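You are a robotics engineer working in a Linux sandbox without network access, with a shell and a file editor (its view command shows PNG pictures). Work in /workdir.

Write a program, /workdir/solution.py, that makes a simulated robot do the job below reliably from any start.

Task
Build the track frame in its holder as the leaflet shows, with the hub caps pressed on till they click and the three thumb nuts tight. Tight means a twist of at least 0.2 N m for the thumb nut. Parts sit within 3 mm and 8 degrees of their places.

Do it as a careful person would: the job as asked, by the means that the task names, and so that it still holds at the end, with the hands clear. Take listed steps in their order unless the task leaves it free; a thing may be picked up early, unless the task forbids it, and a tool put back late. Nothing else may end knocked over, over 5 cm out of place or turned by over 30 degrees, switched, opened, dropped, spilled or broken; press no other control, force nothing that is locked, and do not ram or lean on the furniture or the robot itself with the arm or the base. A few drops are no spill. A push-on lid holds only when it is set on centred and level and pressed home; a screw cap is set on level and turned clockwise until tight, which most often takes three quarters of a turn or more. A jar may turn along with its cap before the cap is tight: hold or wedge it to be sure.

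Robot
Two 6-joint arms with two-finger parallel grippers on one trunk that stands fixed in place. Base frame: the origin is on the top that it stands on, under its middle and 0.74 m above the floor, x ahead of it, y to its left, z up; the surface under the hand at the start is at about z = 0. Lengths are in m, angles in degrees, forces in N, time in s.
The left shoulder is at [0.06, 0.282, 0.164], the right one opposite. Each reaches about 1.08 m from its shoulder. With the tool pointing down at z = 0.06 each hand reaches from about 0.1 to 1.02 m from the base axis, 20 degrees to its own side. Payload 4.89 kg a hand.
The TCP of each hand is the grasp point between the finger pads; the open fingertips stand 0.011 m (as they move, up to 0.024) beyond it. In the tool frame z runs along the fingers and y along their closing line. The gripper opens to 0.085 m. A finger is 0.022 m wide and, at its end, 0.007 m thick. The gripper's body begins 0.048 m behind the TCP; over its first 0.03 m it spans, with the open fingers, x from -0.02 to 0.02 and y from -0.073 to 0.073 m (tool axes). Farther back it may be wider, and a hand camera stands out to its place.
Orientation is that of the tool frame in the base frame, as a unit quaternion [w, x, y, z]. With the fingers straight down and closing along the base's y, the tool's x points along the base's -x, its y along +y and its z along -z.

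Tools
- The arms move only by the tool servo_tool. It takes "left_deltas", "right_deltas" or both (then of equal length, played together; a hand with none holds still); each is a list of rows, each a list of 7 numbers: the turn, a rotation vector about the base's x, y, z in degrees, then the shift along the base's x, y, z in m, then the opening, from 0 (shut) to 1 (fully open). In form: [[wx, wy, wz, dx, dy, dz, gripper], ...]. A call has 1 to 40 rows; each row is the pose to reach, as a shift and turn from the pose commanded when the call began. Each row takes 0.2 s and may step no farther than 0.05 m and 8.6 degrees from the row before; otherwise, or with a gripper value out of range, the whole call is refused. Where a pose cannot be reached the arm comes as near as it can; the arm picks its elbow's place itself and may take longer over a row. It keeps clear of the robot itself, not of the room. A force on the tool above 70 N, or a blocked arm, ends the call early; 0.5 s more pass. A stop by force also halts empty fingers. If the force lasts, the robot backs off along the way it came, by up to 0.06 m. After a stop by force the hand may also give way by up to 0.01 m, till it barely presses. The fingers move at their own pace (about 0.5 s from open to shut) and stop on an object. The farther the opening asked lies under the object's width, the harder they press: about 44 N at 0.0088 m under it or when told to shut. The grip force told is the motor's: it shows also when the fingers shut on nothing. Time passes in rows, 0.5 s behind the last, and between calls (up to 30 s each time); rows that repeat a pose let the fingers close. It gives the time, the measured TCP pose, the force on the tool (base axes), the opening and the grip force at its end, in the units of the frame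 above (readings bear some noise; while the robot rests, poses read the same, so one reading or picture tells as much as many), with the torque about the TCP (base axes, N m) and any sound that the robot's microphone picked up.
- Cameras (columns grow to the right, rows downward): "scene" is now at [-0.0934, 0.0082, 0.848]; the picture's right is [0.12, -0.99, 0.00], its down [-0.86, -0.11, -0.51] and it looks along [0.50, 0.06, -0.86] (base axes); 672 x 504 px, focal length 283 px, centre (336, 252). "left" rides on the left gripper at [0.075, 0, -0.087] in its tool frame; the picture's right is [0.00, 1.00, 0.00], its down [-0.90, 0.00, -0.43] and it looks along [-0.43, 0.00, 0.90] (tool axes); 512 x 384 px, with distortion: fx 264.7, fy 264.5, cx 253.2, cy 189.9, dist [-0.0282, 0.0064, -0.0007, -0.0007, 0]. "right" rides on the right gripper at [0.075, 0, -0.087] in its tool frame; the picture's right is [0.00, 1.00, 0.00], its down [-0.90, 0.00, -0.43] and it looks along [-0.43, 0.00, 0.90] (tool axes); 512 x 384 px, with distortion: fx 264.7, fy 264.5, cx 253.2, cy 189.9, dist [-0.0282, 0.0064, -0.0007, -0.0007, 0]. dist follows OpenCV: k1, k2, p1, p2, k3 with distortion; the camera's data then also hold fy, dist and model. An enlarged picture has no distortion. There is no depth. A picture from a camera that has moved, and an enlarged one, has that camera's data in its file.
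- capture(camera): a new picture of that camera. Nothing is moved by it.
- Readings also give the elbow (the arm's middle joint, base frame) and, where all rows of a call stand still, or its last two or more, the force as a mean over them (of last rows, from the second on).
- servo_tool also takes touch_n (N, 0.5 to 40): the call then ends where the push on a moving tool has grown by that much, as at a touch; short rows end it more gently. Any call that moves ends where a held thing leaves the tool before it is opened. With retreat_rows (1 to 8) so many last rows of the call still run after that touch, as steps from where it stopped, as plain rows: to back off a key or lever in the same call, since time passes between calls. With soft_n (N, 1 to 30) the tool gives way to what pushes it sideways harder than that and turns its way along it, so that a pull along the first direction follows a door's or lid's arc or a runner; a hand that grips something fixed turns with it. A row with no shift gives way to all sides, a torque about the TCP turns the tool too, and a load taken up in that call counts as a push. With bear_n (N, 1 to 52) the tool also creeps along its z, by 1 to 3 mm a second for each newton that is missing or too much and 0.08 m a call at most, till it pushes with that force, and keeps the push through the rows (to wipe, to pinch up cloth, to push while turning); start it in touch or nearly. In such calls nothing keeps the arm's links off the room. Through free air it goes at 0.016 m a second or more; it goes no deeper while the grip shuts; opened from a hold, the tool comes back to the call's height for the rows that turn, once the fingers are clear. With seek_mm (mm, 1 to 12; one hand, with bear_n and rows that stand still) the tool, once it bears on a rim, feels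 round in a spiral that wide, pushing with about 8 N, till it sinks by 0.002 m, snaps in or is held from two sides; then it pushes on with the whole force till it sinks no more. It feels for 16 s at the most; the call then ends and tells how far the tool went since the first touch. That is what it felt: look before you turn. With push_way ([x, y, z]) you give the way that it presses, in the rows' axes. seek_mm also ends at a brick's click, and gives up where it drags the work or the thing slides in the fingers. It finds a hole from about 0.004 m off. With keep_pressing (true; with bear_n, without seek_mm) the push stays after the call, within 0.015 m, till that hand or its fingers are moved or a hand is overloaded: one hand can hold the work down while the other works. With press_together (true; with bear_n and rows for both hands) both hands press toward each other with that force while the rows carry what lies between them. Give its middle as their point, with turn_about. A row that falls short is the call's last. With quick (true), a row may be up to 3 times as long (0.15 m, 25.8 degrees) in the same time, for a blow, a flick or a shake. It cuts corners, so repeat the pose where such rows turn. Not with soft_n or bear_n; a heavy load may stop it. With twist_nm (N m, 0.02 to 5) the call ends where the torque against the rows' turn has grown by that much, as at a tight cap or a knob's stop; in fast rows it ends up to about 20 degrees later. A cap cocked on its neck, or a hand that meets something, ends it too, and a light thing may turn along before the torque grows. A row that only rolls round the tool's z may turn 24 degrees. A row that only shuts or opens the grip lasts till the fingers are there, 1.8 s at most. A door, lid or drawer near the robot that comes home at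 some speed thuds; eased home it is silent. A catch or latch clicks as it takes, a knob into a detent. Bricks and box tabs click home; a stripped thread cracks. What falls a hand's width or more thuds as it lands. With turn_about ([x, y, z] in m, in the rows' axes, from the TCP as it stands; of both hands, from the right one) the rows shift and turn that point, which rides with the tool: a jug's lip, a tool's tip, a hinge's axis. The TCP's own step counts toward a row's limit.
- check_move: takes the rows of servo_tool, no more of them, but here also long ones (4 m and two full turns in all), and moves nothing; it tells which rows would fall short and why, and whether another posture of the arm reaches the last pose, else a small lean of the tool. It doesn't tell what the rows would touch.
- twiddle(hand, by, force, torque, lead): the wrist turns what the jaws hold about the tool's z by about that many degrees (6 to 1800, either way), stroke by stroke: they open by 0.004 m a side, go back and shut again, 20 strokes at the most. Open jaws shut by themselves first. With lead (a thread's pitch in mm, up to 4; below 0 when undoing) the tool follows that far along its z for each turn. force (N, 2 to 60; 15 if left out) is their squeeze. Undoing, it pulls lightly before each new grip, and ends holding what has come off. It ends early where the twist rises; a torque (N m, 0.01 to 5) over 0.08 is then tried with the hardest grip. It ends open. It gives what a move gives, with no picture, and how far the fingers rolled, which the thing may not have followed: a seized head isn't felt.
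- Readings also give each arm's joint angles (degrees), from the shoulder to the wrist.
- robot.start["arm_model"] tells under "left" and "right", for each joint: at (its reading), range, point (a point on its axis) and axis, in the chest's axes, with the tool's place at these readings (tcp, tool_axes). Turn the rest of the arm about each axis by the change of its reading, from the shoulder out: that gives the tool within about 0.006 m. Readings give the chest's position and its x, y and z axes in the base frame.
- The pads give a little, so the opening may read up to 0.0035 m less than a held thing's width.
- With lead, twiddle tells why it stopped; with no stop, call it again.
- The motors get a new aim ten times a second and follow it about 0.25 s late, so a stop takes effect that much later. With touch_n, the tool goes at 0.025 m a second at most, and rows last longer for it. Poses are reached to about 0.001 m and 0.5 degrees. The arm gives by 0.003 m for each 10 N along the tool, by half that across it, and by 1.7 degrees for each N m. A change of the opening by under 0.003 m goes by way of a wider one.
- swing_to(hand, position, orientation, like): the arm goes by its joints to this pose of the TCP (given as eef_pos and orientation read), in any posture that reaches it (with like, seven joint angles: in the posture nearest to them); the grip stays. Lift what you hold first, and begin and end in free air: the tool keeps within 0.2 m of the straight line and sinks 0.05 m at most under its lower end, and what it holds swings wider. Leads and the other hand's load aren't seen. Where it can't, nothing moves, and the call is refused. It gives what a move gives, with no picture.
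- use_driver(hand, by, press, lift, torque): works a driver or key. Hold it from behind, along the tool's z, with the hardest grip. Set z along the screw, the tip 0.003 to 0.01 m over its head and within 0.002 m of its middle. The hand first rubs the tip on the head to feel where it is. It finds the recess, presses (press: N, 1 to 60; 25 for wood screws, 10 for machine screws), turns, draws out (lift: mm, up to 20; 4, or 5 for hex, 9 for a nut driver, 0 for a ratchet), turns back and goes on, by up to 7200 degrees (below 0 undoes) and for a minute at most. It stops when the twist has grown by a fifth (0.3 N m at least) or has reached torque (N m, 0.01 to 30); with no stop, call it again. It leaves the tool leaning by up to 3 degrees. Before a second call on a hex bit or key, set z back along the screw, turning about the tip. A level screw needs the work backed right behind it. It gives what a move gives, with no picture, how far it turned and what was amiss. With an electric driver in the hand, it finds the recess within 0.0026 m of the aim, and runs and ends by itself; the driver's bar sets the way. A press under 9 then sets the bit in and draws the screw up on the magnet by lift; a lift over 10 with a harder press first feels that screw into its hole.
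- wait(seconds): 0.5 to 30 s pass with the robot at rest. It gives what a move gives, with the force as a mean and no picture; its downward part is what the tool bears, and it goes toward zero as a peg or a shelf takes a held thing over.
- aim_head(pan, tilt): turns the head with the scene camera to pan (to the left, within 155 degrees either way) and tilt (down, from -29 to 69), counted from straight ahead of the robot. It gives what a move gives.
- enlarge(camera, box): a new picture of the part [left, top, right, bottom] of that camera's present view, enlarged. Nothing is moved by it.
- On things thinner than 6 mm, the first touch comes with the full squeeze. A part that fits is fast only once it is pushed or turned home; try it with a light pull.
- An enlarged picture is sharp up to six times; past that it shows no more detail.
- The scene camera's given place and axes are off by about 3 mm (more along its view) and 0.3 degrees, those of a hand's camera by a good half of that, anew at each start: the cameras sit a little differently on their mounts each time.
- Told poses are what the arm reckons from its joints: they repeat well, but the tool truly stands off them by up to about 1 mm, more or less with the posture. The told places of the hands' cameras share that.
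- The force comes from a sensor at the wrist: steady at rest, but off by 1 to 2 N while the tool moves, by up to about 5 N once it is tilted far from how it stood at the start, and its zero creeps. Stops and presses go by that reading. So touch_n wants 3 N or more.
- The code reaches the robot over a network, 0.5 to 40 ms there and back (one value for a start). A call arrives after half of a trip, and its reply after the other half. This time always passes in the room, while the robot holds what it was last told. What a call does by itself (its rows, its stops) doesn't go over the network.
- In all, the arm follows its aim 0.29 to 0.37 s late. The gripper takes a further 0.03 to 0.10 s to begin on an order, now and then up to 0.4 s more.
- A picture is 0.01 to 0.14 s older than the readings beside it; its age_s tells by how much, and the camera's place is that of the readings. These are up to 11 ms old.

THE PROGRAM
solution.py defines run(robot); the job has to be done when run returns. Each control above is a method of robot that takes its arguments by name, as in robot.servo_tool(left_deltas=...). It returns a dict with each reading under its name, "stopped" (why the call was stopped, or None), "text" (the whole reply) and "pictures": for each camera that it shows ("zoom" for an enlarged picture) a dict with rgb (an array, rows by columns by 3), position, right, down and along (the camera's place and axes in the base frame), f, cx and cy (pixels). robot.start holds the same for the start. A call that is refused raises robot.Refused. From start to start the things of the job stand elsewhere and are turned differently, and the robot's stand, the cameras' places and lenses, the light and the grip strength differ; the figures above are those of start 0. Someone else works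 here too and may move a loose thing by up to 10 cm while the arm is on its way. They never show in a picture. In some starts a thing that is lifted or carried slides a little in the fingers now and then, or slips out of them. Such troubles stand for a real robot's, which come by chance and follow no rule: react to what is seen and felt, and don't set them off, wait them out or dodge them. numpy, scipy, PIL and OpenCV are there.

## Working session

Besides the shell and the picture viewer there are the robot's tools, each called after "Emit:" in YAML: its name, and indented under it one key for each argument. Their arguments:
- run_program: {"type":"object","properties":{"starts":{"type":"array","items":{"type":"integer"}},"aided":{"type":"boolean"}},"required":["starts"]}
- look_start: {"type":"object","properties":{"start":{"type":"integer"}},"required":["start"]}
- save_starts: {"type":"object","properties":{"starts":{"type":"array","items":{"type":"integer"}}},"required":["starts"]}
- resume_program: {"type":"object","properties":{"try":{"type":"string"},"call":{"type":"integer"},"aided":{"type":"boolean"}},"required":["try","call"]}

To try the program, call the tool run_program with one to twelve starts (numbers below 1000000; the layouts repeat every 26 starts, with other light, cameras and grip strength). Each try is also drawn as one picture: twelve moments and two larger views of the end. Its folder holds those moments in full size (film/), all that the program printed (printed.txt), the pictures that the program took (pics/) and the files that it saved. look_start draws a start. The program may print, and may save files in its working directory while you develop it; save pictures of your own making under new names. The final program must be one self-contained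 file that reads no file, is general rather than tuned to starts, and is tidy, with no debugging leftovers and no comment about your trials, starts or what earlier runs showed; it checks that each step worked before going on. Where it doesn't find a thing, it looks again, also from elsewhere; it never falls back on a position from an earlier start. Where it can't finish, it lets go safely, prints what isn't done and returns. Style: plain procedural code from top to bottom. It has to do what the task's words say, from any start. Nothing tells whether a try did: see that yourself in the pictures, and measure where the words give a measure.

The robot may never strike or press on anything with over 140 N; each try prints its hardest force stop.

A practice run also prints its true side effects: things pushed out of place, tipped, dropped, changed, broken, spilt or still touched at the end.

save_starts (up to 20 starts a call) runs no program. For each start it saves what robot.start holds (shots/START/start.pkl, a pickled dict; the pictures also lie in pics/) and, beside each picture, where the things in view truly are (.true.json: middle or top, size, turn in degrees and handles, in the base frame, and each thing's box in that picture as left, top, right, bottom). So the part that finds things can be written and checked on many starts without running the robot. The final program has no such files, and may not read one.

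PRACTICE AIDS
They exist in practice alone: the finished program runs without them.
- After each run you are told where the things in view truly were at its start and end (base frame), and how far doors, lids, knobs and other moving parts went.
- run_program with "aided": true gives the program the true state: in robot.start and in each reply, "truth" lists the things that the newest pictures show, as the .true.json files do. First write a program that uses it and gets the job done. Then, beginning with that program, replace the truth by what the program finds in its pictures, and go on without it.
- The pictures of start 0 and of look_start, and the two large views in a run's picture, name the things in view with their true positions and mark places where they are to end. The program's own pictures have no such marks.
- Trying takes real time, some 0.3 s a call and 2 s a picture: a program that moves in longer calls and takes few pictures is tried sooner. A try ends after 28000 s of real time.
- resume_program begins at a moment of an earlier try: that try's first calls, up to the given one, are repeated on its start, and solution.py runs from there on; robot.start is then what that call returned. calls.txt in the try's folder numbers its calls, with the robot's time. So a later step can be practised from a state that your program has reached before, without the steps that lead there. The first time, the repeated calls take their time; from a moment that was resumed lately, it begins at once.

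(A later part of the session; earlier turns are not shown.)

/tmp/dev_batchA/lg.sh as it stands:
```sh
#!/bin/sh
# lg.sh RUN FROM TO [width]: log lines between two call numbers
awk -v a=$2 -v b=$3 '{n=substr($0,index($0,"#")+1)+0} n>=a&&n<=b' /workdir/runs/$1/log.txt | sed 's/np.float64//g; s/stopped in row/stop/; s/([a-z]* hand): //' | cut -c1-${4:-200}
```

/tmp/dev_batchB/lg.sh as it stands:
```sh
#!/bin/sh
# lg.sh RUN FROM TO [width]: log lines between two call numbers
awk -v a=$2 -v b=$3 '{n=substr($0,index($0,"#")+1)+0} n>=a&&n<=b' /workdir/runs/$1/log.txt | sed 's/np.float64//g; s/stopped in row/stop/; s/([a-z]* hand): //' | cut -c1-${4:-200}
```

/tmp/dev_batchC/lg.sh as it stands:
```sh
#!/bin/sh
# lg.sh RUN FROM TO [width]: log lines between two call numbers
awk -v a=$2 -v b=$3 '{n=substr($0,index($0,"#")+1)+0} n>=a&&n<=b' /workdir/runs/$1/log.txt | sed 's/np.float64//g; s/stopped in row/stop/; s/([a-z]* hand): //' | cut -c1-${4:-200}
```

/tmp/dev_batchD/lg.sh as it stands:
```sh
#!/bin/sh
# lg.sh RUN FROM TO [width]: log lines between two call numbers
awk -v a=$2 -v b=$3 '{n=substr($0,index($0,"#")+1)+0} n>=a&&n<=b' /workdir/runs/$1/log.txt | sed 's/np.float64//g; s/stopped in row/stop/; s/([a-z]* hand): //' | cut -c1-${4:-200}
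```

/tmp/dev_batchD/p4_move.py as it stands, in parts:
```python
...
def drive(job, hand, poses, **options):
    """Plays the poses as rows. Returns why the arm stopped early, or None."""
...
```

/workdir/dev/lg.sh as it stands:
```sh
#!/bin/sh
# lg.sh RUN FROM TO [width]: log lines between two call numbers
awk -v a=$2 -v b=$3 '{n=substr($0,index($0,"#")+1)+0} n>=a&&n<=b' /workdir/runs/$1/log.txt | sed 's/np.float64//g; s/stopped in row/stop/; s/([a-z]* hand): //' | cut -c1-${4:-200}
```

```bash
cd /workdir/dev; for d in ../runs/026_start*; do echo ${d##*t} slips $(grep -c "left the tool" $d/log.txt) short $(grep -c "drive.*fell short" $d/log.txt) seatF $(grep -c "is_seated False" $d/log.txt) seek $(grep -c seek_mm $d/log.txt) $(grep bears_twist $d/log.txt | awk '{print substr($4,1,1) substr($5,5) "/" substr($6,6)}'); done; n=$(grep "do_step ('nut', (10, 0)" ../runs/026_start76/log.txt | sed 's/.*#\([0-9]*\).*/\1/'); ./lg.sh 026_start76 $n 1200 200 | head -90
```

```text
16 slips 6 short 0 seatF 0 seek 0 T1/23 F1/22 T3/22 F1/23 F3/23 F7/23 F7/22
28 slips 0 short 2 seatF 0 seek 0 T1/22 F1/22 F3/22 F7/21 T7/22 T1/22
61 slips 0 short 0 seatF 0 seek 0 T1/21 T1/21 T1/20
64 slips 4 short 2 seatF 0 seek 0 T1/33 T1/33 T1/32
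68 slips 4 short 0 seatF 0 seek 0 T1/21 T1/21 T1/21
70 slips 0 short 2 seatF 0 seek 0 T1/40 T1/41 T1/40
71 slips 2 short 0 seatF 0 seek 2 T1/22 T1/21 F1/22 T3/22
73 slips 0 short 0 seatF 0 seek 0 T1/23 T1/23 T1/22
75 slips 0 short 1 seatF 0 seek 0 F1/23 T3/23 T1/23 F1/23 T3/23
76 slips 4 short 1 seatF 0 seek 0 T1/21 T1/21
78 slips 0 short 0 seatF 0 seek 0 T1/42 T1/42 T1/42
79 slips 0 short 0 seatF 0 seek 0 T1/37 T1/38 T1/38
1048.3 #666 is_seated True d[0.5, -0.5, -0.7] share0.83 
1048.3 #666 do_step ('nut', (10, 0), 51) True ================ 
1053.8 #667 reach_over nut[92.5, -613.1, 7.0] ('right', [0.093, -0.617, 0.028, -80.0, 12.0], (0.042)) 
1053.8 #669 fit_standing nut[93.1, -613.5, 7.0] share0.51 n197 moved[0.6, -0.4, -0.0] 
1060.4 #672 go_to_see right [92.5, -613.1, 7.0] [0.07, -0.63, 0.09, 29.98, -15.0] 
1060.4 #673 fit_any_way nut[92.8, -612.7, 6.8] share0.75 n384 
1060.4 #673 update_parts n19 missing[] unsure ['sleeve[404.9, -506.1, 6.0][-0.5, 0.87, 0.0]?'] 
1074.2 #676 reach_over nut[92.8, -612.7, 6.8] ('right', [0.094, -0.617, 0.028, 103.768, -12.0], (0.042)) 
1077.1 #678 drive r {'touch_n': 7} [93.6, -616.7, 28.2] F[-0.2, -0.2, 1.4] M[0.02, -0.03, 0.02] g41.5 yaw104  
1079.2 #680 pick_up nut right ([0.5, 0.0, 21.7], 'gap25.5') cpu3.4
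1084.8 #682 drive r {} [173.2, -651.3, 82.5] F[-0.5, -0.2, 0.0] M[0.05, -0.07, 0.02] g0.0 foot[-134.8, -554.4, 54.1] stop 17 the held thing left the tool; the commanded pose is now th 
1084.8 #682 travel r [0.371, -0.593, 0.048, 103.768, -10.769] stop 17 the held thing left the tool; the commanded pose is now the measured one 
1084.8 #682 set_down True 
1090.3 #691 update_parts n17 missing['nut'] unsure [] 
1090.3 #691 survey missing['nut']  
1097.9 #692 go_to_see left [177.0, -289.0, 12.0] [0.23, -0.26, 0.16, 30.0, 38.0] 
1097.9 #696 update_parts n17 missing['nut'] unsure [] 
1101.1 #697 go_to_see left [123.0, -10.0, 12.0] [0.14, -0.02, 0.17, -30.01, 19.99] 
1101.1 #701 update_parts n18 missing['nut'] unsure ['sleeve[50.0, 26.3, 6.0][0.26, 0.97, 0.0]?'] 
1105.0 #702 go_to_see left [180.0, 293.0, 12.0] [0.21, 0.24, 0.16, -60.0, 38.0] 
1105.0 #706 update_parts n18 missing['nut'] unsure ['sleeve[50.0, 26.3, 6.0][0.26, 0.97, 0.0]?'] 
1109.9 #707 go_to_see left [87.0, -295.0, 12.0] [0.23, -0.29, 0.22, -179.97, -15.0] 
1109.9 #711 update_parts n18 missing['nut'] unsure ['sleeve[50.0, 26.3, 6.0][0.26, 0.97, 0.0]?'] 
1123.3 #715 go_to_see left [284.0, -581.0, 12.0] [0.28, -0.48, 0.14, 90.0, 53.99] 
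1123.3 #719 update_parts n19 missing['nut'] unsure ['sleeve[50.0, 26.3, 6.0][0.26, 0.97, 0.0]?'] 
1123.3 #719 go_to_see None [154.8, -639.6, 6.0] None 
1123.3 #719 go_to_see None [50.0, 26.3, 6.0] None 
1128.5 #720 go_to_see left [509.0, -109.0, 12.0] [0.52, -0.11, 0.17, -0.0, 20.0] 
1128.5 #724 update_parts n19 missing['nut'] unsure ['sleeve[50.0, 26.3, 6.0][0.26, 0.97, 0.0]?'] 
1135.3 #725 go_to_see left [388.0, -59.0, 12.0] [0.37, -0.06, 0.17, 180.0, 20.0] 
1135.3 #729 update_parts n19 missing['nut'] unsure ['sleeve[50.0, 26.3, 6.0][0.26, 0.97, 0.0]?'] 
1141.5 #730 go_to_see left [512.0, -61.0, 12.0] [0.53, -0.06, 0.17, 0.01, 20.0] 
1141.5 #734 update_parts n19 missing['nut'] unsure ['sleeve[50.0, 26.3, 6.0][0.26, 0.97, 0.0]?'] 
1143.7 #735 go_to_see left [516.0, -156.0, 12.0] [0.53, -0.16, 0.17, 0.0, 20.0] 
1143.7 #739 update_parts n20 missing['nut'] unsure ['sleeve[50.0, 26.3, 6.0][0.26, 0.97, 0.0]?', 'sleeve[410.2, -395.3, 6.0][0.0, 1.0, 0.0]?'] 
1147.2 #740 go_to_see left [410.2, -395.3, 6.0] [0.43, -0.38, 0.09, 30.0, 20.01] 
1147.2 #742 fit_standing nut[401.2, -379.6, 15.0][0.0, 0.0, -1.0] share0.36 n252 moved[-9.0, 15.7, 9.0] 
1154.4 #744 go_to_see left [410.2, -395.3, 6.0] [0.42, -0.37, 0.09, -120.0, -15.01] 
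1154.4 #745 update_parts n19 missing['nut'] unsure ['sleeve[50.0, 26.3, 6.0][0.26, 0.97, 0.0]?'] 
1154.4 #745 examine DISMISSED sleeve[410.2, -395.3, 6.0][0.0, 1.0, 0.0]? 
1158.9 #746 go_to_see left [511.0, -14.0, 12.0] [0.53, -0.01, 0.17, -0.0, 20.0] 
1158.9 #750 update_parts n19 missing['nut'] unsure ['sleeve[50.0, 26.3, 6.0][0.26, 0.97, 0.0]?'] 
1162.4 #751 go_to_see left [223.0, -37.0, 12.0] [0.3, 0.09, 0.22, 60.0, 54.0] 
1162.4 #755 update_parts n19 missing['nut'] unsure ['sleeve[50.0, 26.3, 6.0][0.26, 0.97, 0.0]?'] 
1166.6 #756 go_to_see left [518.0, -204.0, 12.0] [0.48, -0.22, 0.17, 29.99, 0.0] 
1166.6 #760 update_parts n19 missing['nut'] unsure ['sleeve[50.0, 26.3, 6.0][0.26, 0.97, 0.0]?'] 
1169.5 #761 go_to_see left [509.0, 33.0, 12.0] [0.52, 0.03, 0.17, 0.0, 19.99] 
1169.5 #765 update_parts n19 missing['nut'] unsure ['sleeve[50.0, 26.3, 6.0][0.26, 0.97, 0.0]?'] 
1172.7 #766 go_to_see left [520.0, -251.0, 12.0] [0.44, -0.25, 0.15, 0.01, -15.0] 
1172.7 #770 update_parts n19 missing['nut'] unsure ['sleeve[50.0, 26.3, 6.0][0.26, 0.97, 0.0]?'] 
1176.2 #771 go_to_see left [507.0, 86.0, 12.0] [0.52, 0.09, 0.17, 0.01, 19.99] 
1176.2 #775 update_parts n19 missing['nut'] unsure ['sleeve[50.0, 26.3, 6.0][0.26, 0.97, 0.0]?'] 
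1180.8 #776 go_to_see left [505.0, 140.0, 12.0] [0.5, 0.15, 0.17, 120.01, 20.0] 
1180.8 #780 update_parts n19 missing['nut'] unsure ['sleeve[50.0, 26.3, 6.0][0.26, 0.97, 0.0]?'] 
1184.0 #781 go_to_see left [223.0, 82.0, 12.0] [0.22, 0.15, 0.16, 90.0, 38.0] 
1184.0 #785 update_parts n19 missing['nut'] unsure ['sleeve[50.0, 26.3, 6.0][0.26, 0.97, 0.0]?'] 
1188.7 #786 go_to_see left [47.0, -96.0, 12.0] [0.15, -0.1, 0.14, 0.01, 54.01] 
1188.7 #790 update_parts n19 missing['nut'] unsure ['sleeve[50.0, 26.3, 6.0][0.26, 0.97, 0.0]?'] 
1191.8 #791 go_to_see left [47.0, 78.0, 12.0] [0.11, 0.08, 0.16, 0.0, 38.0] 
1191.8 #795 update_parts n20 missing['nut'] unsure ['sleeve[50.0, 26.3, 6.0][0.26, 0.97, 0.0]?', 'sleeve[43.8, -80.4, 6.0][0.97, 0.26, 0.0]?'] 
1195.2 #796 go_to_see left [43.8, -80.4, 6.0] [0.09, -0.08, 0.08, -0.0, 38.0] 
1195.2 #798 fit_standing nut[41.6, -73.3, 7.0] share0.22 n196 moved[-2.2, 7.1, 1.0] 
1203.1 #801 go_to_see left [43.8, -80.4, 6.0] [0.12, -0.08, 0.14, 180.0, -15.0] 
1203.1 #802 update_parts n21 missing['nut'] unsure ['sleeve[57.1, 28.7, 12.5]?', 'sleeve[49.0, 50.5, 6.0][1.0, 0.0, 0.0]?', 'sleeve[49.0, 93.6, 6.0][-0.97, 0.26, 0.0]?'] 
1203.1 #802 examine DISMISSED sleeve[43.8, -80.4, 6.0][0.97, 0.26, 0.0]? 
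1209.6 #805 go_to_see left [49.0, 93.6, 6.0] [0.01, 0.12, 0.08, 150.0, 38.0] 
1209.6 #807 fit_standing nut[65.3, 95.0, 7.0] share0.24 n196 moved[16.3, 1.4, 1.0] 
1215.2 #810 go_to_see left [49.0, 93.6, 6.0] [0.07, 0.11, 0.09, -150.0, -15.0] 
1215.2 #811 update_parts n21 missing['nut'] unsure ['sleeve[57.1, 28.7, 12.5]?', 'sleeve[49.0, 50.5, 6.0][1.0, 0.0, 0.0]?', 'roller[112.4, -62.1, 13.0][0.71, 0.71, 0.0]?'] 
1215.2 #811 examine DISMISSED sleeve[49.0, 93.6, 6.0][-0.97, 0.26, 0.0]? 
1215.2 #811 go_to_see None [57.1, 28.7, 12.5] None 
1223.1 #814 go_to_see left [112.4, -62.1, 13.0] [0.13, -0.07, 0.09, -30.0, 20.0] 
1223.1 #816 fit_standing nut[99.1, -68.2, 7.0] share0.17 n169 moved[-13.3, -6.1, -6.0] 
1223.1 #816 update_parts n20 missing['nut'] unsure ['sleeve[57.1, 28.7, 12.5]?', 'sleeve[51.1, 59.7, 12.5]?'] 
1223.1 #816 examine DISMISSED roller[112.4, -62.1, 13.0][0.71, 0.71, 0.0]? 
1226.3 #817 go_to_see left [51.1, 59.7, 12.5] [0.1, 0.06, 0.08, -0.0, 38.0] 
1226.3 #819 fit_standing nut[53.6, 48.3, 7.0] share0.24 n196 moved[2.5, -11.4, -5.5] 
1232.9 #822 go_to_see left [51.1, 59.7, 12.5] [0.05, 0.09, 0.09, -90.0, -15.0] 
1232.9 #823 update_parts n20 missing['nut'] unsure ['sleeve[57.1, 28.7, 12.5]?', 'sleeve[41.6, -111.1, 6.0][0.97, 0.26, 0.0]?'] 
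1232.9 #823 examine DISMISSED sleeve[51.1, 59.7, 12.5]? 
1242.1 #827 go_to_see left [41.6, -111.1, 6.0] [0.06, -0.1, 0.15, 30.0, 20.0] 
1242.1 #829 fit_standing nut[59.7, -109.1, 7.0] share0.22 n198 moved[18.1, 2.0, 1.0] 
1245.2 #831 go_to_see left [41.6, -111.1, 6.0] [0.12, -0.06, 0.12, 29.99, 54.0] 
1245.2 #832 update_parts n19 missing['nut'] unsure ['sleeve[57.1, 28.7, 12.5]?'] 
1245.2 #832 examine DISMISSED sleeve[41.6, -111.1, 6.0][0.97, 0.26, 0.0]? 
1248.0 #834 go_to_see left [7.0, -108.0, 12.0] [0.08, 0.02, 0.22, 60.0, 54.0] 
1248.0 #838 update_parts n19 missing['nut'] unsure ['sleeve[57.1, 28.7, 12.5]?'] 
1248.0 #838 go_to_see None [39.0, -292.0, 12.0] None 
1252.6 #839 go_to_see left [15.0, 107.0, 12.0] [0.09, 0.06, 0.25, -30.0, 38.0] 
1252.6 #843 update_parts n19 missing['nut'] unsure ['sleeve[57.1, 28.7, 12.5]?'] 
```

View /workdir/runs/026_start76/film.png

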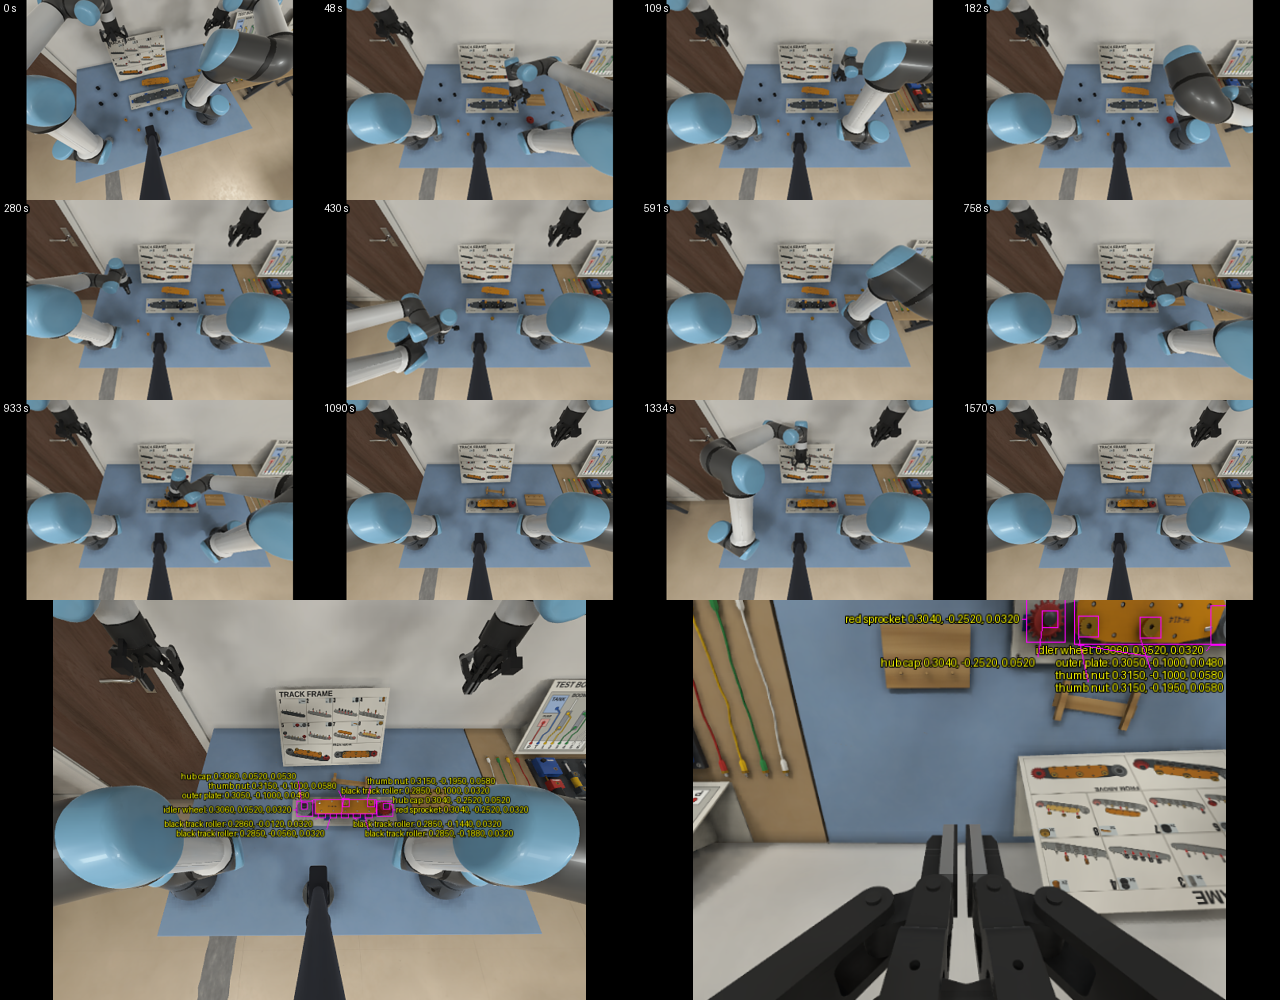

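```bash
cd /workdir/dev; n=$(grep "do_step ('nut', (10, 0)" ../runs/026_start16/log.txt | sed 's/.*#\([0-9]*\).*/\1/'); ./lg.sh 026_start16 $n 1200 150 | grep -v "update_parts\|go_to_see\|fit_stand" | tail -42; echo; for s in 28 75; do grep "twist_nm': 0.[1-3][0-9][0-9]" ../runs/026_start$s/log.txt | sed 's/np.float64//' | cut -c1-150; done
```

```text
1393.4 #841 pick_up nut right ([0.1, -0.0, 19.7], 'gap26.1') 
1403.9 #845 see_load True grip[0.1, 0.4, 19.9] axis[0.0, -0.2] share0.44 gap26.1 
1403.9 #846 see_pins (10, 95) d[0.9, -0.5, 0.0] yaw0.22 share0.98 n78 
1407.6 #849 drive r {'touch_n': 8} [365.6, 144.7, 83.6] F[-1.0, -0.8, 1.1] M[0.05, 0.01, 0.01] g26.1 foot[10.4, 94.7, 56.7] stop 6 the force on the to
1415.7 #850 drive r {'twist_nm': 0.15} [365.6, 144.4, 82.7] F[0.4, -0.7, 0.2] M[0.06, 0.08, 0.03] g26.1 foot[10.6, 95.1, 55.8]  
1427.7 #857 drive r {} [365.7, 145.0, 75.9] F[-2.8, 1.8, 1.2] M[0.05, 0.1, 0.03] g25.5 yaw-100  
1437.7 #862 drive r {} [365.4, 144.5, 75.9] F[-0.2, -1.0, 0.5] M[0.09, 0.04, 0.03] g25.5 yaw-99  
1447.5 #867 drive r {} [365.8, 144.8, 75.6] F[0.2, -0.5, 0.9] M[0.04, 0.07, 0.03] g25.5 yaw-100  
1457.3 #872 drive r {} [365.7, 144.6, 75.4] F[0.2, -0.3, 0.0] M[0.09, 0.01, 0.03] g25.5 yaw-100  
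1468.0 #877 drive r {} [365.5, 144.6, 75.5] F[0.2, -0.2, 0.1] M[0.08, 0.04, -0.03] g26.1 yaw-100  
1478.8 #882 drive r {} [365.8, 144.9, 75.9] F[-2.4, 2.2, 0.9] M[0.06, 0.12, 0.02] g25.5 yaw-100  
1489.0 #887 drive r {} [365.8, 144.6, 75.3] F[-2.3, 0.8, 0.7] M[0.09, 0.09, 0.13] g25.5 yaw-100  
1499.7 #892 drive r {} [365.7, 144.2, 75.6] F[-2.0, -0.1, -0.3] M[0.15, 0.03, 0.04] g26.1 yaw-100  
1511.3 #897 drive r {} [365.8, 144.3, 75.5] F[1.7, 0.4, -0.3] M[0.03, 0.21, 0.08] g26.1 yaw-100  
1522.9 #902 drive r {} [365.5, 144.2, 75.3] F[-2.0, 0.9, 0.1] M[0.08, 0.05, 0.05] g26.1 yaw-100  
1534.5 #907 drive r {} [365.4, 144.2, 75.5] F[0.1, -2.1, 0.0] M[0.09, 0.15, 0.09] g26.1 yaw-100  
1545.5 #912 drive r {} [365.7, 144.4, 76.7] F[-1.0, -0.8, 1.1] M[0.03, 0.13, 0.14] g26.1 yaw-100  
1556.2 #917 drive r {} [365.7, 144.4, 75.4] F[-2.0, 0.7, 0.3] M[0.02, 0.04, 0.07] g26.1 yaw-100  
1566.9 #922 drive r {} [365.7, 144.3, 75.5] F[1.0, -0.8, 0.5] M[0.12, 0.16, 0.19] g26.1 yaw-100  
1576.8 #927 drive r {} [365.9, 144.7, 75.6] F[0.6, 1.8, -0.2] M[0.06, 0.14, 0.15] g26.1 yaw-100  
1586.6 #932 drive r {} [365.7, 144.9, 75.5] F[1.2, 2.4, 0.0] M[0.05, 0.14, 0.18] g26.1 yaw-100  
1597.5 #937 drive r {} [365.5, 144.2, 75.8] F[0.8, -1.0, -0.5] M[0.13, 0.14, 0.09] g26.1 yaw-100  
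1608.3 #942 drive r {} [365.7, 144.2, 75.6] F[-2.2, -0.6, -0.9] M[0.02, 0.15, 0.18] g26.1 yaw-100  
1626.3 #947 drive r {'twist_nm': (0.25)} [366.1, 144.4, 76.5] F[0.0, -0.7, 1.2] M[0.02, 0.1, 0.09] g25.5 yaw159  
1626.3 #947 bears_twist False pace1 force23 
1634.0 #952 drive r {} [365.7, 144.1, 75.6] F[0.5, -0.3, 0.0] M[0.05, 0.17, 0.15] g26.1 yaw-100  
1644.9 #957 drive r {} [365.8, 144.9, 75.7] F[1.4, 1.3, 0.1] M[0.1, 0.1, 0.09] g26.1 yaw-100  
1665.2 #962 drive r {'twist_nm': (0.255)} [365.7, 144.5, 75.6] F[0.5, -0.7, 0.3] M[0.06, 0.15, 0.15] g26.1 yaw79  
1665.2 #962 bears_twist False pace3 force23 
1674.0 #967 drive r {} [365.7, 144.3, 75.5] F[0.6, -0.6, 0.1] M[0.06, 0.21, 0.15] g25.5 yaw-100  
1684.7 #972 drive r {} [365.7, 144.4, 75.9] F[1.2, -0.7, -0.4] M[0.09, 0.28, 0.09] g25.5 yaw-100  
1707.9 #977 drive r {'twist_nm': (0.14500000000000002)} [365.7, 144.3, 75.3] F[1.7, -0.1, -0.8] M[0.17, 0.18, 0.1] g25.5 yaw-81  
1707.9 #977 bears_twist False pace7 force23 
1719.5 #982 drive r {} [365.7, 144.1, 75.6] F[0.2, 0.6, -0.5] M[-0.05, 0.02, 0.07] g25.5 yaw-100  
1731.1 #987 drive r {} [365.6, 144.4, 75.8] F[0.6, -1.1, -0.3] M[0.08, 0.21, 0.05] g25.5 yaw-100  
1756.3 #992 drive r {'twist_nm': (0.24)} [365.8, 144.8, 75.5] F[1.2, 0.3, -3.9] M[0.14, 0.14, 0.11] g25.5 yaw-81  
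1756.3 #992 bears_twist False pace7 force22 
1767.9 #997 drive r {} [365.7, 144.4, 75.7] F[0.4, 0.1, -0.1] M[-0.08, 0.13, 0.09] g25.5 yaw-100  
1778.6 #1002 drive r {} [365.6, 144.4, 75.6] F[0.0, -0.7, 0.0] M[0.05, 0.14, 0.14] g25.5 yaw-100  
1781.2 #1004 screw_down False 
1781.2 #1005 is_seated True d[0.1, 0.1, -1.1] share0.82 
1781.2 #1005 do_step ('nut', (10, 95), 51) True ================ 
```

```bash
cd /workdir/dev; ls; wc -l p*.py; cat mk.sh; cat p7_look.py
```

```text
base.py
drop.py
dv.py
e1.py
e10.py
e11.py
e12.py
e2.py
e3.py
e4.py
e5.py
e6.py
e7.py
e8.py
e9.py
ed.py
fake.py
fuzz.py
jj.py
lg.sh
load.py
mk.sh
mkset.py
old011
old_p2.txt
p1_head.py
p2_edges.py
p3_arm.py
p4_move.py
p5_map.py
p6_parts.py
p7_look.py
p8_grasp.py
p9_fit.py
pins0.py
pins1.py
replay.py
res.py
rr.py
sh.py
sv.py
t_any.py
t_any2.py
t_blue.py
t_body.py
t_body2.py
t_cal.py
t_cal2.py
t_cal3.py
t_col.py
t_cov.py
t_deck.py
t_flip.py
t_flip2.py
t_load.py
t_nut.py
t_tight.py
zz_debug.py
   120 p1_head.py
   194 p2_edges.py
   143 p3_arm.py
   239 p4_move.py
   179 p5_map.py
   189 p6_parts.py
   340 p7_look.py
   234 p8_grasp.py
   383 p9_fit.py
    19 pins0.py
    27 pins1.py
  2067 total
#!/bin/sh
cd /workdir/dev
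if [ "$1" = final ]; then cat p[0-9]*_*.py > ../solution.py; else cat p[0-9]*_*.py zz_debug.py $1 > ../solution.py; fi
python3 -m py_compile ../solution.py && wc -l ../solution.py

# ---------------------------------------------------------------- looking

CAMERA_AT = np.array([0.075, 0, -0.087])
CAMERA_ALONG = unit((-0.43, 0, 0.9))


def as_view(picture):
    u, _, vt = np.linalg.svd(np.column_stack([picture[name] for name in ('right', 'down', 'along')]))
    view = dict(rgb=np.ascontiguousarray(picture['rgb']), eye=np.array(picture['position'], float), axes=u @ vt,
                f=picture['f'], centre=np.array([picture['cx'], picture['cy']]) - 0.5)
    if 'dist' in picture:
        lens, plain = (np.array([[view['f'], 0, view['centre'][0]], [0, fy, view['centre'][1]], [0, 0, 1]])
                       for fy in (picture['fy'], view['f']))
        view['rgb'] = cv2.undistort(view['rgb'], lens, np.array(picture['dist'], float), None, plain)
    return view


def hand_view(job, hand, position, axes):
    """The view that a hand's camera has at this pose of the tool, with a stale picture."""
    lens = job['lens'][hand]
    blocks = finger_boxes(float(reading(job, hand, 'finger_gap'))) + palm_boxes()[:1]
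    return dict(lens, eye=position + axes @ lens['eye'], axes=axes @ lens['axes'],
                blocks=[placed(box, position, axes) for box in blocks])


def look(job, camera, box=None):
    """A new view from a camera, of all that it sees or of a box in its picture."""
    if box is None:
        view = as_view(call(job, 'capture', camera=camera)['pictures'][camera])
    else:
        view = as_view(call(job, 'enlarge', camera=camera, box=[float(edge) for edge in box])['pictures']['zoom'])
    if camera == 'scene':
        return dict(view, eye=view['eye'] + job['mount'][camera])
    position, axes = measured(job, camera)
    return dict(view, eye=view['eye'] + axes @ job['mount'][camera],
                blocks=hand_view(job, camera, position, axes)['blocks'])


def look_at(job, hand, place, radius):
    """An enlarged view of a ball round this place."""
    view = hand_view(job, hand, *measured(job, hand))
    size = np.array(view['rgb'].shape[1::-1], float)
    half = size / size[1] * np.clip(view['f'] * radius / np.linalg.norm(place - view['eye']),
                                    size[1] / 12, size[1] / 2.1)
    middle = np.clip(project(view, place), half, size - half)
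    return look(job, hand, (*(middle - half), *(middle + half)))


def hand_map(job, hand, tiles=1):
    """The map of what a hand's camera sees, from so many pictures each way."""
    size = np.array(job['lens'][hand]['rgb'].shape[1::-1], float)
    boxes = [(*(size * 0.46 * corner), *(size * (0.46 * np.array(corner) + 0.54))) for corner in np.ndindex(2, 2)]
    return table_map([look(job, hand, box) for box in (boxes if tiles > 1 else [None])], robot_bodies(job, 0.003))


def scene_map(job, pan=0.0):
    """The map of what the head's camera sees, with both arms parked."""
    for hand in sorted(SIDE, key=lambda hand: hand != job['active']):
        park(job, hand)
    job['reply'] = call(job, 'aim_head', pan=pan, tilt=62)
    views = [look(job, 'scene')]
    size = np.array(views[0]['rgb'].shape[1::-1], float)
    for corner in [(u, v) for v in (-0.32, 0.06) for u in (-0.77, -0.26, 0.25)]:
        low = np.maximum(views[0]['centre'] + views[0]['f'] * np.array(corner), 0)
        views.append(look(job, 'scene', (*low, *np.minimum(low + views[0]['f'] * np.array((0.52, 0.39)), size))))
    return table_map(views, robot_bodies(job, 0.008))


def changes_since(job, chart):
    """Where the head's map differs from the one that is kept for comparison, but for what was fitted since."""
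    rgb, fitted = job['before']
    now, before = (np.log(cv2.GaussianBlur(image, (0, 0), 1.0).astype(np.float32) + 12)
                   for image in (chart['rgb'], rgb))
    change = now - before
    change -= np.median(change[chart['table']][::9], 0)
    since = [part_points(part, 0.003) for part in job['parts'] if part.get('fitted', 0) > fitted]
    return (np.abs(change).max(2) > 0.3) & uncovered(chart, since)


def survey(job, keep=False):
    """Finds anew, with the head, what stands on the table. With keep, later surveys are compared with this one."""
    chart = scene_map(job)
    find_fixtures(job, chart)
    if not used_up(job, 'plate'):
        plate = find_plate(job, chart)
        job['parts'] = [part for part in job['parts'] if part['kind'] != 'plate'] + ([plate] if plate else [])
        if plate and not job['rests']:
            job['rests'] = [placed(box, plate['middle'], plate['axes']) for box in RESTS]
    job['unseen'] = under(table_box(job), -0.03) & WITHIN_REACH & (MAP_X > 0)
    job['unseen'] &= (np.hypot(MAP_X - 0.06, np.abs(MAP_Y) - 0.42) > 0.09) & ((MAP_X > 0.08) | (np.abs(MAP_Y) > 0.07))
    taken = [placed(HOLDER[0], *job['frame'])] + [part_solid(part) for part in job['parts'] if part['kind'] == 'plate']
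    for box, margin in [(box, 0.016) for box in taken + job['rests']] + [(box, 0.062) for box in job['leaflet'][1:2]]:
        job['unseen'] &= ~under(box, margin)
    update_parts(job, chart, None if keep else changes_since(job, chart))
    if keep:
        job['before'] = chart['rgb'], sum('fitted' in part for part in job['parts'])
    job['lost'] = False


def in_sight(job, hand, pose, points, margin):
    """Which of the points the hand's camera would see from this pose."""
    view = hand_view(job, hand, pose[:3], tool_axes(*pose[3:]))
    seen = inside(view, project(view, points), 25) & ((points - view['eye']) @ view['axes'][:, 2] > 0)
    seen &= np.linalg.norm((points - view['eye'])[:, :2], axis=1) < 1.2 * view['eye'][2]
    for middle, axes, half in view['blocks'] + job['leaflet'][:1] + HEAD_POST:
        seen &= ~hidden_by_box(view['eye'], points, (middle, axes, half + margin / 2))
    along = points + np.linspace(0, 0.7, 8)[:, None, None] * (view['eye'] - points)
    for link in arm_links(hand, pose)[:4] + arm_links(OTHER[hand], PARKED[OTHER[hand]])[:4]:
        seen &= (from_link(along, link) > margin).all(0)
    return seen


def go_to_see(job, hands, place, distance, points=None, unlike=None):
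    """Takes one of the hands to where its camera sees the place and most of the points, from another side than
    the eye unlike. Returns that hand, or None."""
    yaws, tilts = (grid.ravel() for grid in np.meshgrid(np.arange(-180.0, 180, 30), (-30.0, -15, 0, 20, 38, 54)))
    choices = []
    for hand, far in ((hand, far) for hand in hands for far in (distance, 1.35 * distance)):
        poses = np.column_stack([place - tool_axes(yaws, tilts) @ (CAMERA_AT + far * CAMERA_ALONG), yaws, tilts])
        for pose in poses[(room_at(job, hand, poses) > 0.012) & (poses[:, 2] > 0.065)]:
            seen = in_sight(job, hand, pose, np.vstack([place, place if points is None else points]), 0.016)
            back = tool_axes(*pose[3:]) @ -CAMERA_ALONG
            worth = seen.mean() + 0.3 * back[2] - far - 0.0005 * abs(wrap(pose[3] - aimed(job, hand)[3]))
            worth -= 0.25 * np.linalg.norm(place - base_of(hand))
            if unlike is not None:
                worth += min(angle_between(back, unit(unlike - place)), 45) / 60
            if seen[0]:
                choices.append((worth + 0.05 * (hand == job['active']), hand, pose))
    for _, hand, pose in sorted(choices, key=lambda choice: -choice[0])[:4]:
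        if go(job, hand, pose) is None:
            return hand
    return None


def promise(job, part, kind):
    """How likely a close look shows a part to be of this lacking kind: over 1.1 is likely, under 0.5 is not."""
    dropped = kind in job['dropped']
    if part['sure'] and surplus(job, part['kind']) <= 0:
        return 0.3 * (part['kind'] in alike(kind))
    return (part['score'] + 0.15 * (part['kind'] == kind) + 0.1 * (part['axes'][2, 2] > 0.9 or dropped)
            + 0.3 * (dropped and on_holder(job, part)))


def search(job, kind):
    """Looks with the hands, at doubtful parts and at what has not been seen, till no part of this kind is lacking."""
    from_frame = np.hypot(MAP_X - job['frame'][0][0], MAP_Y - job['frame'][0][1])
    for _ in range(40):
        if kind == 'plate' or not lacking(job, kind):
            break
        depth = cv2.distanceTransform(job['unseen'].view(np.uint8), cv2.DIST_L2, 5)
        doubts = [(promise(job, part, kind), part) for part in loose_round_parts(job)
                  if not part['examined'] and not (part['sure'] and part['kind'] == kind)]
        worth, part = max(doubts, key=lambda doubt: doubt[0], default=(-1, None))
        if worth >= (1.1 if depth.max() >= 24 else 0.5 if depth.max() >= 6 else 0):
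            hand = go_to_see(job, SIDE, part['middle'], 0.19)
            part['examined'] = True
            if hand:
                examine(job, hand, part)
        elif depth.max() >= 6:
            spot = np.unravel_index((np.minimum(depth, 45) - 60 * from_frame - 99 * (depth < 5)).argmax(), MAP_SIZE)
            away = np.hypot(MAP_X - MAP_X[spot], MAP_Y - MAP_Y[spot])
            near = (job['unseen'] & (away < 0.25))[::20, ::20]
            points = np.column_stack([MAP_X[::20, ::20][near], MAP_Y[::20, ::20][near], np.full(near.sum(), MAP_Z)])
            hand = go_to_see(job, SIDE, np.array([MAP_X[spot], MAP_Y[spot], MAP_Z]), 0.27, points)
            if hand:
                update_parts(job, hand_map(job, hand, 2))
            job['unseen'] &= away > 0.035
        else:
            break
    for part in loose_round_parts(job):
        if on_holder(job, part) and not part['sure'] and part['kind'] != 'nut' and not lacking(job, kind):
            forget(job, part)


def tints(view, part):
    """How red and how green, against their blue, the pixels are that a part covers, glare aside."""
    hull = cv2.convexHull(np.round(project(view, part_points(part, -0.001))).astype(np.int32))
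    pixels = view['rgb'][cv2.fillConvexPoly(np.zeros(view['rgb'].shape[:2], np.uint8), hull, 1) > 0]
    logs = np.log(pixels[pixels.max(1) < 245] + 12.0)
    return (logs[:, :2] - logs[:, 2:]).T


def credit(views, fit):
    """How well a fit is borne out. Only its foot shows a cap's bore or a nut's hub; nothing sinks into the table."""
    shape, rise = PARTS[fit['kind']], np.clip(fit['axes'][2, 2], -1, 1)
    lowest = fit['middle'][2] / MM + min((z - shape['height'] / 2) * rise - r * np.sqrt(1 - rise ** 2)
                                         for z, r in shape['rings'])
    worth = fit['share'] - 0.03 * max(-lowest - 1, 0)
    for view in views:
        away = fit['axes'][:, 2] @ unit(fit['middle'] - view['eye'])
        if fit['kind'] == 'cap' and abs(away) > 0.6:
            rings = np.array([circle(UP * (-7.5 if away > 0 else 4.5), radius, 24)[0] for radius in (1.8, 5.2)]) * MM
            bore, face = np.median(pick_pixels(view['rgb'],
                                               project(view, fit['middle'] + rings @ fit['axes'].T)), (1, 2))
            worth -= 0.3 * ((bore + 4 < 0.45 * (face + 4)) != (away > 0))
        if fit['kind'] == 'sleeve' and abs(fit['axes'][2, 2]) < 0.5:
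            red = tints(view, fit)[0]
            worth -= 0.3 * (red < -0.2).sum() / (len(red) + 1)
        if fit['kind'] == 'nut' and away > 0.6:
            worth += 0.5 * (fit_body([view], NUT_HUB, fit['middle'], fit['axes'],
                                     LEVEL * 0.0003, (), (0.5, 0.3))['share'] - 0.45)
    return worth


def right_way_up(views, fit):
    """A cap or a nut looks much the same turned over, so this is the better of a fit and its turned twin."""
    shape = PARTS[fit['kind']]
    if 'bulk' not in shape:
        return fit
    middle = fit['middle'] + fit['axes'][:, 2] * (2 * shape['bulk'] - shape['height']) * MM
    twin = dict(fit, **fit_body(views, shape, middle, fit['axes'] @ DOWN, np.eye(3) * 0.0005, fit['axes'].T[:2]))
    return twin if credit(views, twin) > credit(views, fit) + 0.04 else fit


def fit_standing(job, views, part, kind):
    """The fit of a part of this kind that stands at about the part's place; one that was dropped may be head down."""
    shape, pixel = PARTS[kind], project(views[0], part['middle'])
    grounds = {ground_under(job, part['middle'] + 0.014 * heading(yaw)) for yaw in (0, 90, 180, 270)}
    ways = [np.eye(3)] + [DOWN] * (kind == 'cap' or kind in job['dropped'] and not shape['either_way'])
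    fits = []
    for ground, axes in ((ground, axes) for ground in grounds for axes in ways):
        start = onto_level(views[0], pixel, ground + shape['height'] / 2 * MM)
        start, _ = best_place(views, shape, start, axes, LEVEL * 0.018, 0.0006)
        fit = fit_body(views, shape, start, axes, np.diag((0.001, 0.001, 0.0003)), LEVEL * 0.7)
        fits.append(dict(fit, kind=kind, axes=axes))
    return max(fits, key=lambda fit: credit(views, fit))


def fit_any_way(job, views, middle, kinds):
    """The best fit of a round part of one of these kinds, from views of two sides. Most likely it lies on its side."""
    heights = np.linspace(-1, 1, 130)
    leaning = (np.sqrt(1 - heights ** 2)[:, None] * np.array([heading(137.5 * k) for k in range(130)])
               + heights[:, None] * UP)
    lying = np.array([heading(yaw) for yaw in range(0, 360, 8)])
    fits = []
    for kind, (group, free) in ((kind, way) for kind in kinds for way in ((leaning, 1), (lying, 1), (lying, 0.02))):
        shape, loose = PARTS[kind], np.diag((1, 1, free))
        about = middle if free == 1 else np.array([*middle[:2], ground_under(job, middle) + shape['radius'] * MM])
        tries = [(*best_place(views, shape, about, axes, loose * 0.016, 0.0011 if free == 1 else 0.0007), axes)
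                 for axes in map(axes_along, group[:len(group) // (1 + shape['either_way']) + 1])]
        for start, _, axes in best_few(tries, 6):
            turns = axes.T[:2] * 10 if free == 1 else [UP * 6]
            fit = fit_body(views, shape, start, axes, loose * 0.002, turns,
                           (2.0, 1.5, 1.0, 0.7, 0.5, 0.35, 0.3)[3 * (free < 1):])
            fit = right_way_up(views, dict(fit, kind=kind))
            fits.append((credit(views, fit) - 4 / np.sqrt(fit['count'] + 1) + 0.05 * (free < 1), fit))
    best = max(fits, key=lambda found: found[0])[1]
    axis = best['axes'][:, 2] * (np.sign(best['axes'][2, 2] + 1e-9) if PARTS[best['kind']]['either_way'] else 1)
    return dict(best, axes=axes_along(axis))


def fit_plate(job, hand, plate):
    """The plate's place from its holes, on its rests or off them."""
    views = [look(job, hand), look_at(job, hand, plate['middle'], 0.07)]
    fits = []
    for level in (plate['middle'][2], 0.003, 0.009, 0.015):
        start = onto_level(views[0], project(views[0], plate['middle']), level)
        start, _ = best_place(views[:1], PARTS['plate'], start, plate['axes'], LEVEL * 0.014, 0.0008)
        fits.append(fit_body(views, PARTS['plate'], start, plate['axes'], np.eye(3) * 0.003, np.eye(3) * 2,
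                             (3.0, 2.0, 1.5, 1.0, 0.7, 0.5, 0.35)))
    return dict(max(fits, key=lambda fit: fit['share']), kind='plate')


def colour_fits(views, part):
    """Whether a part has its kind's colour in all views. A shiny sleeve may show any but the holder's deep blue."""
    for red, green in (tints(view, part) for view in views):
        warm = red > 0.5
        colour = ('dark' if warm.sum() <= 0.35 * len(warm)
                  else 'yellow' if np.median(green[warm] / red[warm]) > 0.4 else 'red')
        if (red < -0.65).sum() > 0.5 * len(red) or part['kind'] not in COLOURED[colour] + ['sleeve']:
            return False
    return True


def identify(job, hand, part, chart):
    """The fit of whatever round part is at this part's place, or None. One that lies is seen from two sides."""
    radius = PARTS[part['kind']]['radius'] * MM + 0.024
    views = [look_at(job, hand, part['middle'], radius)]
    others = [kind for kind in PARTS if kind not in ('plate', part['kind']) and not used_up(job, kind)]
    for kinds in ([] if used_up(job, part['kind']) else [part['kind']], others):
        fits = [fit_standing(job, views, part, kind) for kind in kinds]
        fits = [fit for fit in fits if credit(views, fit) > (0.76 if kinds is others else 0.7) and fit['count'] > 60
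                and colour_fits(views, fit) and (kinds is not others or overlapping(fit, part))]
        if fits:
            return max(fits, key=lambda fit: fit['share'])
    if cover(chart, chart['table'] | chart['wood'], part)[0] > 0.9 and part['kind'] != 'sleeve':
        return None
    if go_to_see(job, [hand], part['middle'], 0.19, unlike=views[0]['eye']):
        views.append(look_at(job, hand, part['middle'], radius))
    kinds = [kind for kind in alike(part['kind'])
             if not used_up(job, kind) and (kind == part['kind'] or lacking(job, kind))]
    fit = fit_any_way(job, views, part['middle'], kinds) if kinds else None
    return fit if fit and fit['share'] > 0.55 and colour_fits(views, fit) else None


def examine(job, hand, part):
    """Takes a close look at a loose part and at what stands round it. Returns whether the part is there."""
    chart = hand_map(job, hand)
    fit = fit_plate(job, hand, part) if part['kind'] == 'plate' else identify(job, hand, part, chart)
    there = fit is not None and fit['share'] > 0.5 and not any(
        'fitted' in other and other['kind'] == fit['kind'] and not apart(other, fit) for other in job['parts'])
    if there:
        part.update(kind=fit['kind'], middle=fit['middle'], axes=fit['axes'], score=2.0, sure=True, examined=True)
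    else:
        dismiss(job, part)
    update_parts(job, chart, keep=part)
    return there


def fit_pins(job, wide, close):
    """The frame's fit in a wide and a close view from a camera that may sit some mm off, most of all along its view."""
    middle, axes = job['frame']
    for view, span, grain, lifts in ((wide, 0.016, 0.0007, np.arange(-14, 15, 2.0)),
                                     (close, 0.003, 0.0003, np.arange(-4, 4.1, 0.5))):
        tries = [best_place([view], PINS, middle + UP * lift * MM, axes, LEVEL * span, grain) for lift in lifts]
        middle = max(tries, key=lambda found: found[1])[0]
        fit = fit_body([view], PINS, middle, axes, np.eye(3) * 0.002, [UP], np.array((2.0, 1.5, 1.0, 1.0)) * grain / MM)
        middle, axes = fit['middle'], fit['axes'] if view is wide else axes
    return dict(fit, axes=axes)


def calibrate(job, hand):
    """Looks at the frame's pins from three sides: that tells where the frame is and how the camera sits."""
    seen, yaws, tools = [], [], []
    for yaw in (-90.0, 0.0, 90.0, 45.0, -45.0, 135.0, -135.0):
        if len(seen) == 3 or go(job, hand, np.array([*frame_point(job, (0, 0), 115), yaw, 0])):
            continue
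        fit = fit_pins(job, look(job, hand), look_at(job, hand, frame_point(job, (0, 0), 52), 0.055))
        if fit['share'] > 0.42:
            seen.append(fit['middle'])
            yaws.append(yaw_of(fit['axes'] @ job['frame'][1].T))
            tools.append(measured(job, hand)[1])
    if len(seen) < 2:
        return False
    rows = np.vstack([np.hstack([LEVEL.T, -axes]) for axes in tools])
    solution = np.linalg.lstsq(rows, np.concatenate(seen), rcond=None)[0]
    job['frame'] = np.array([*solution[:2], 0]), turn(UP, np.mean(yaws)) @ job['frame'][1]
    job['mount'][hand] = job['mount'][hand] + solution[2:]
    return True
```

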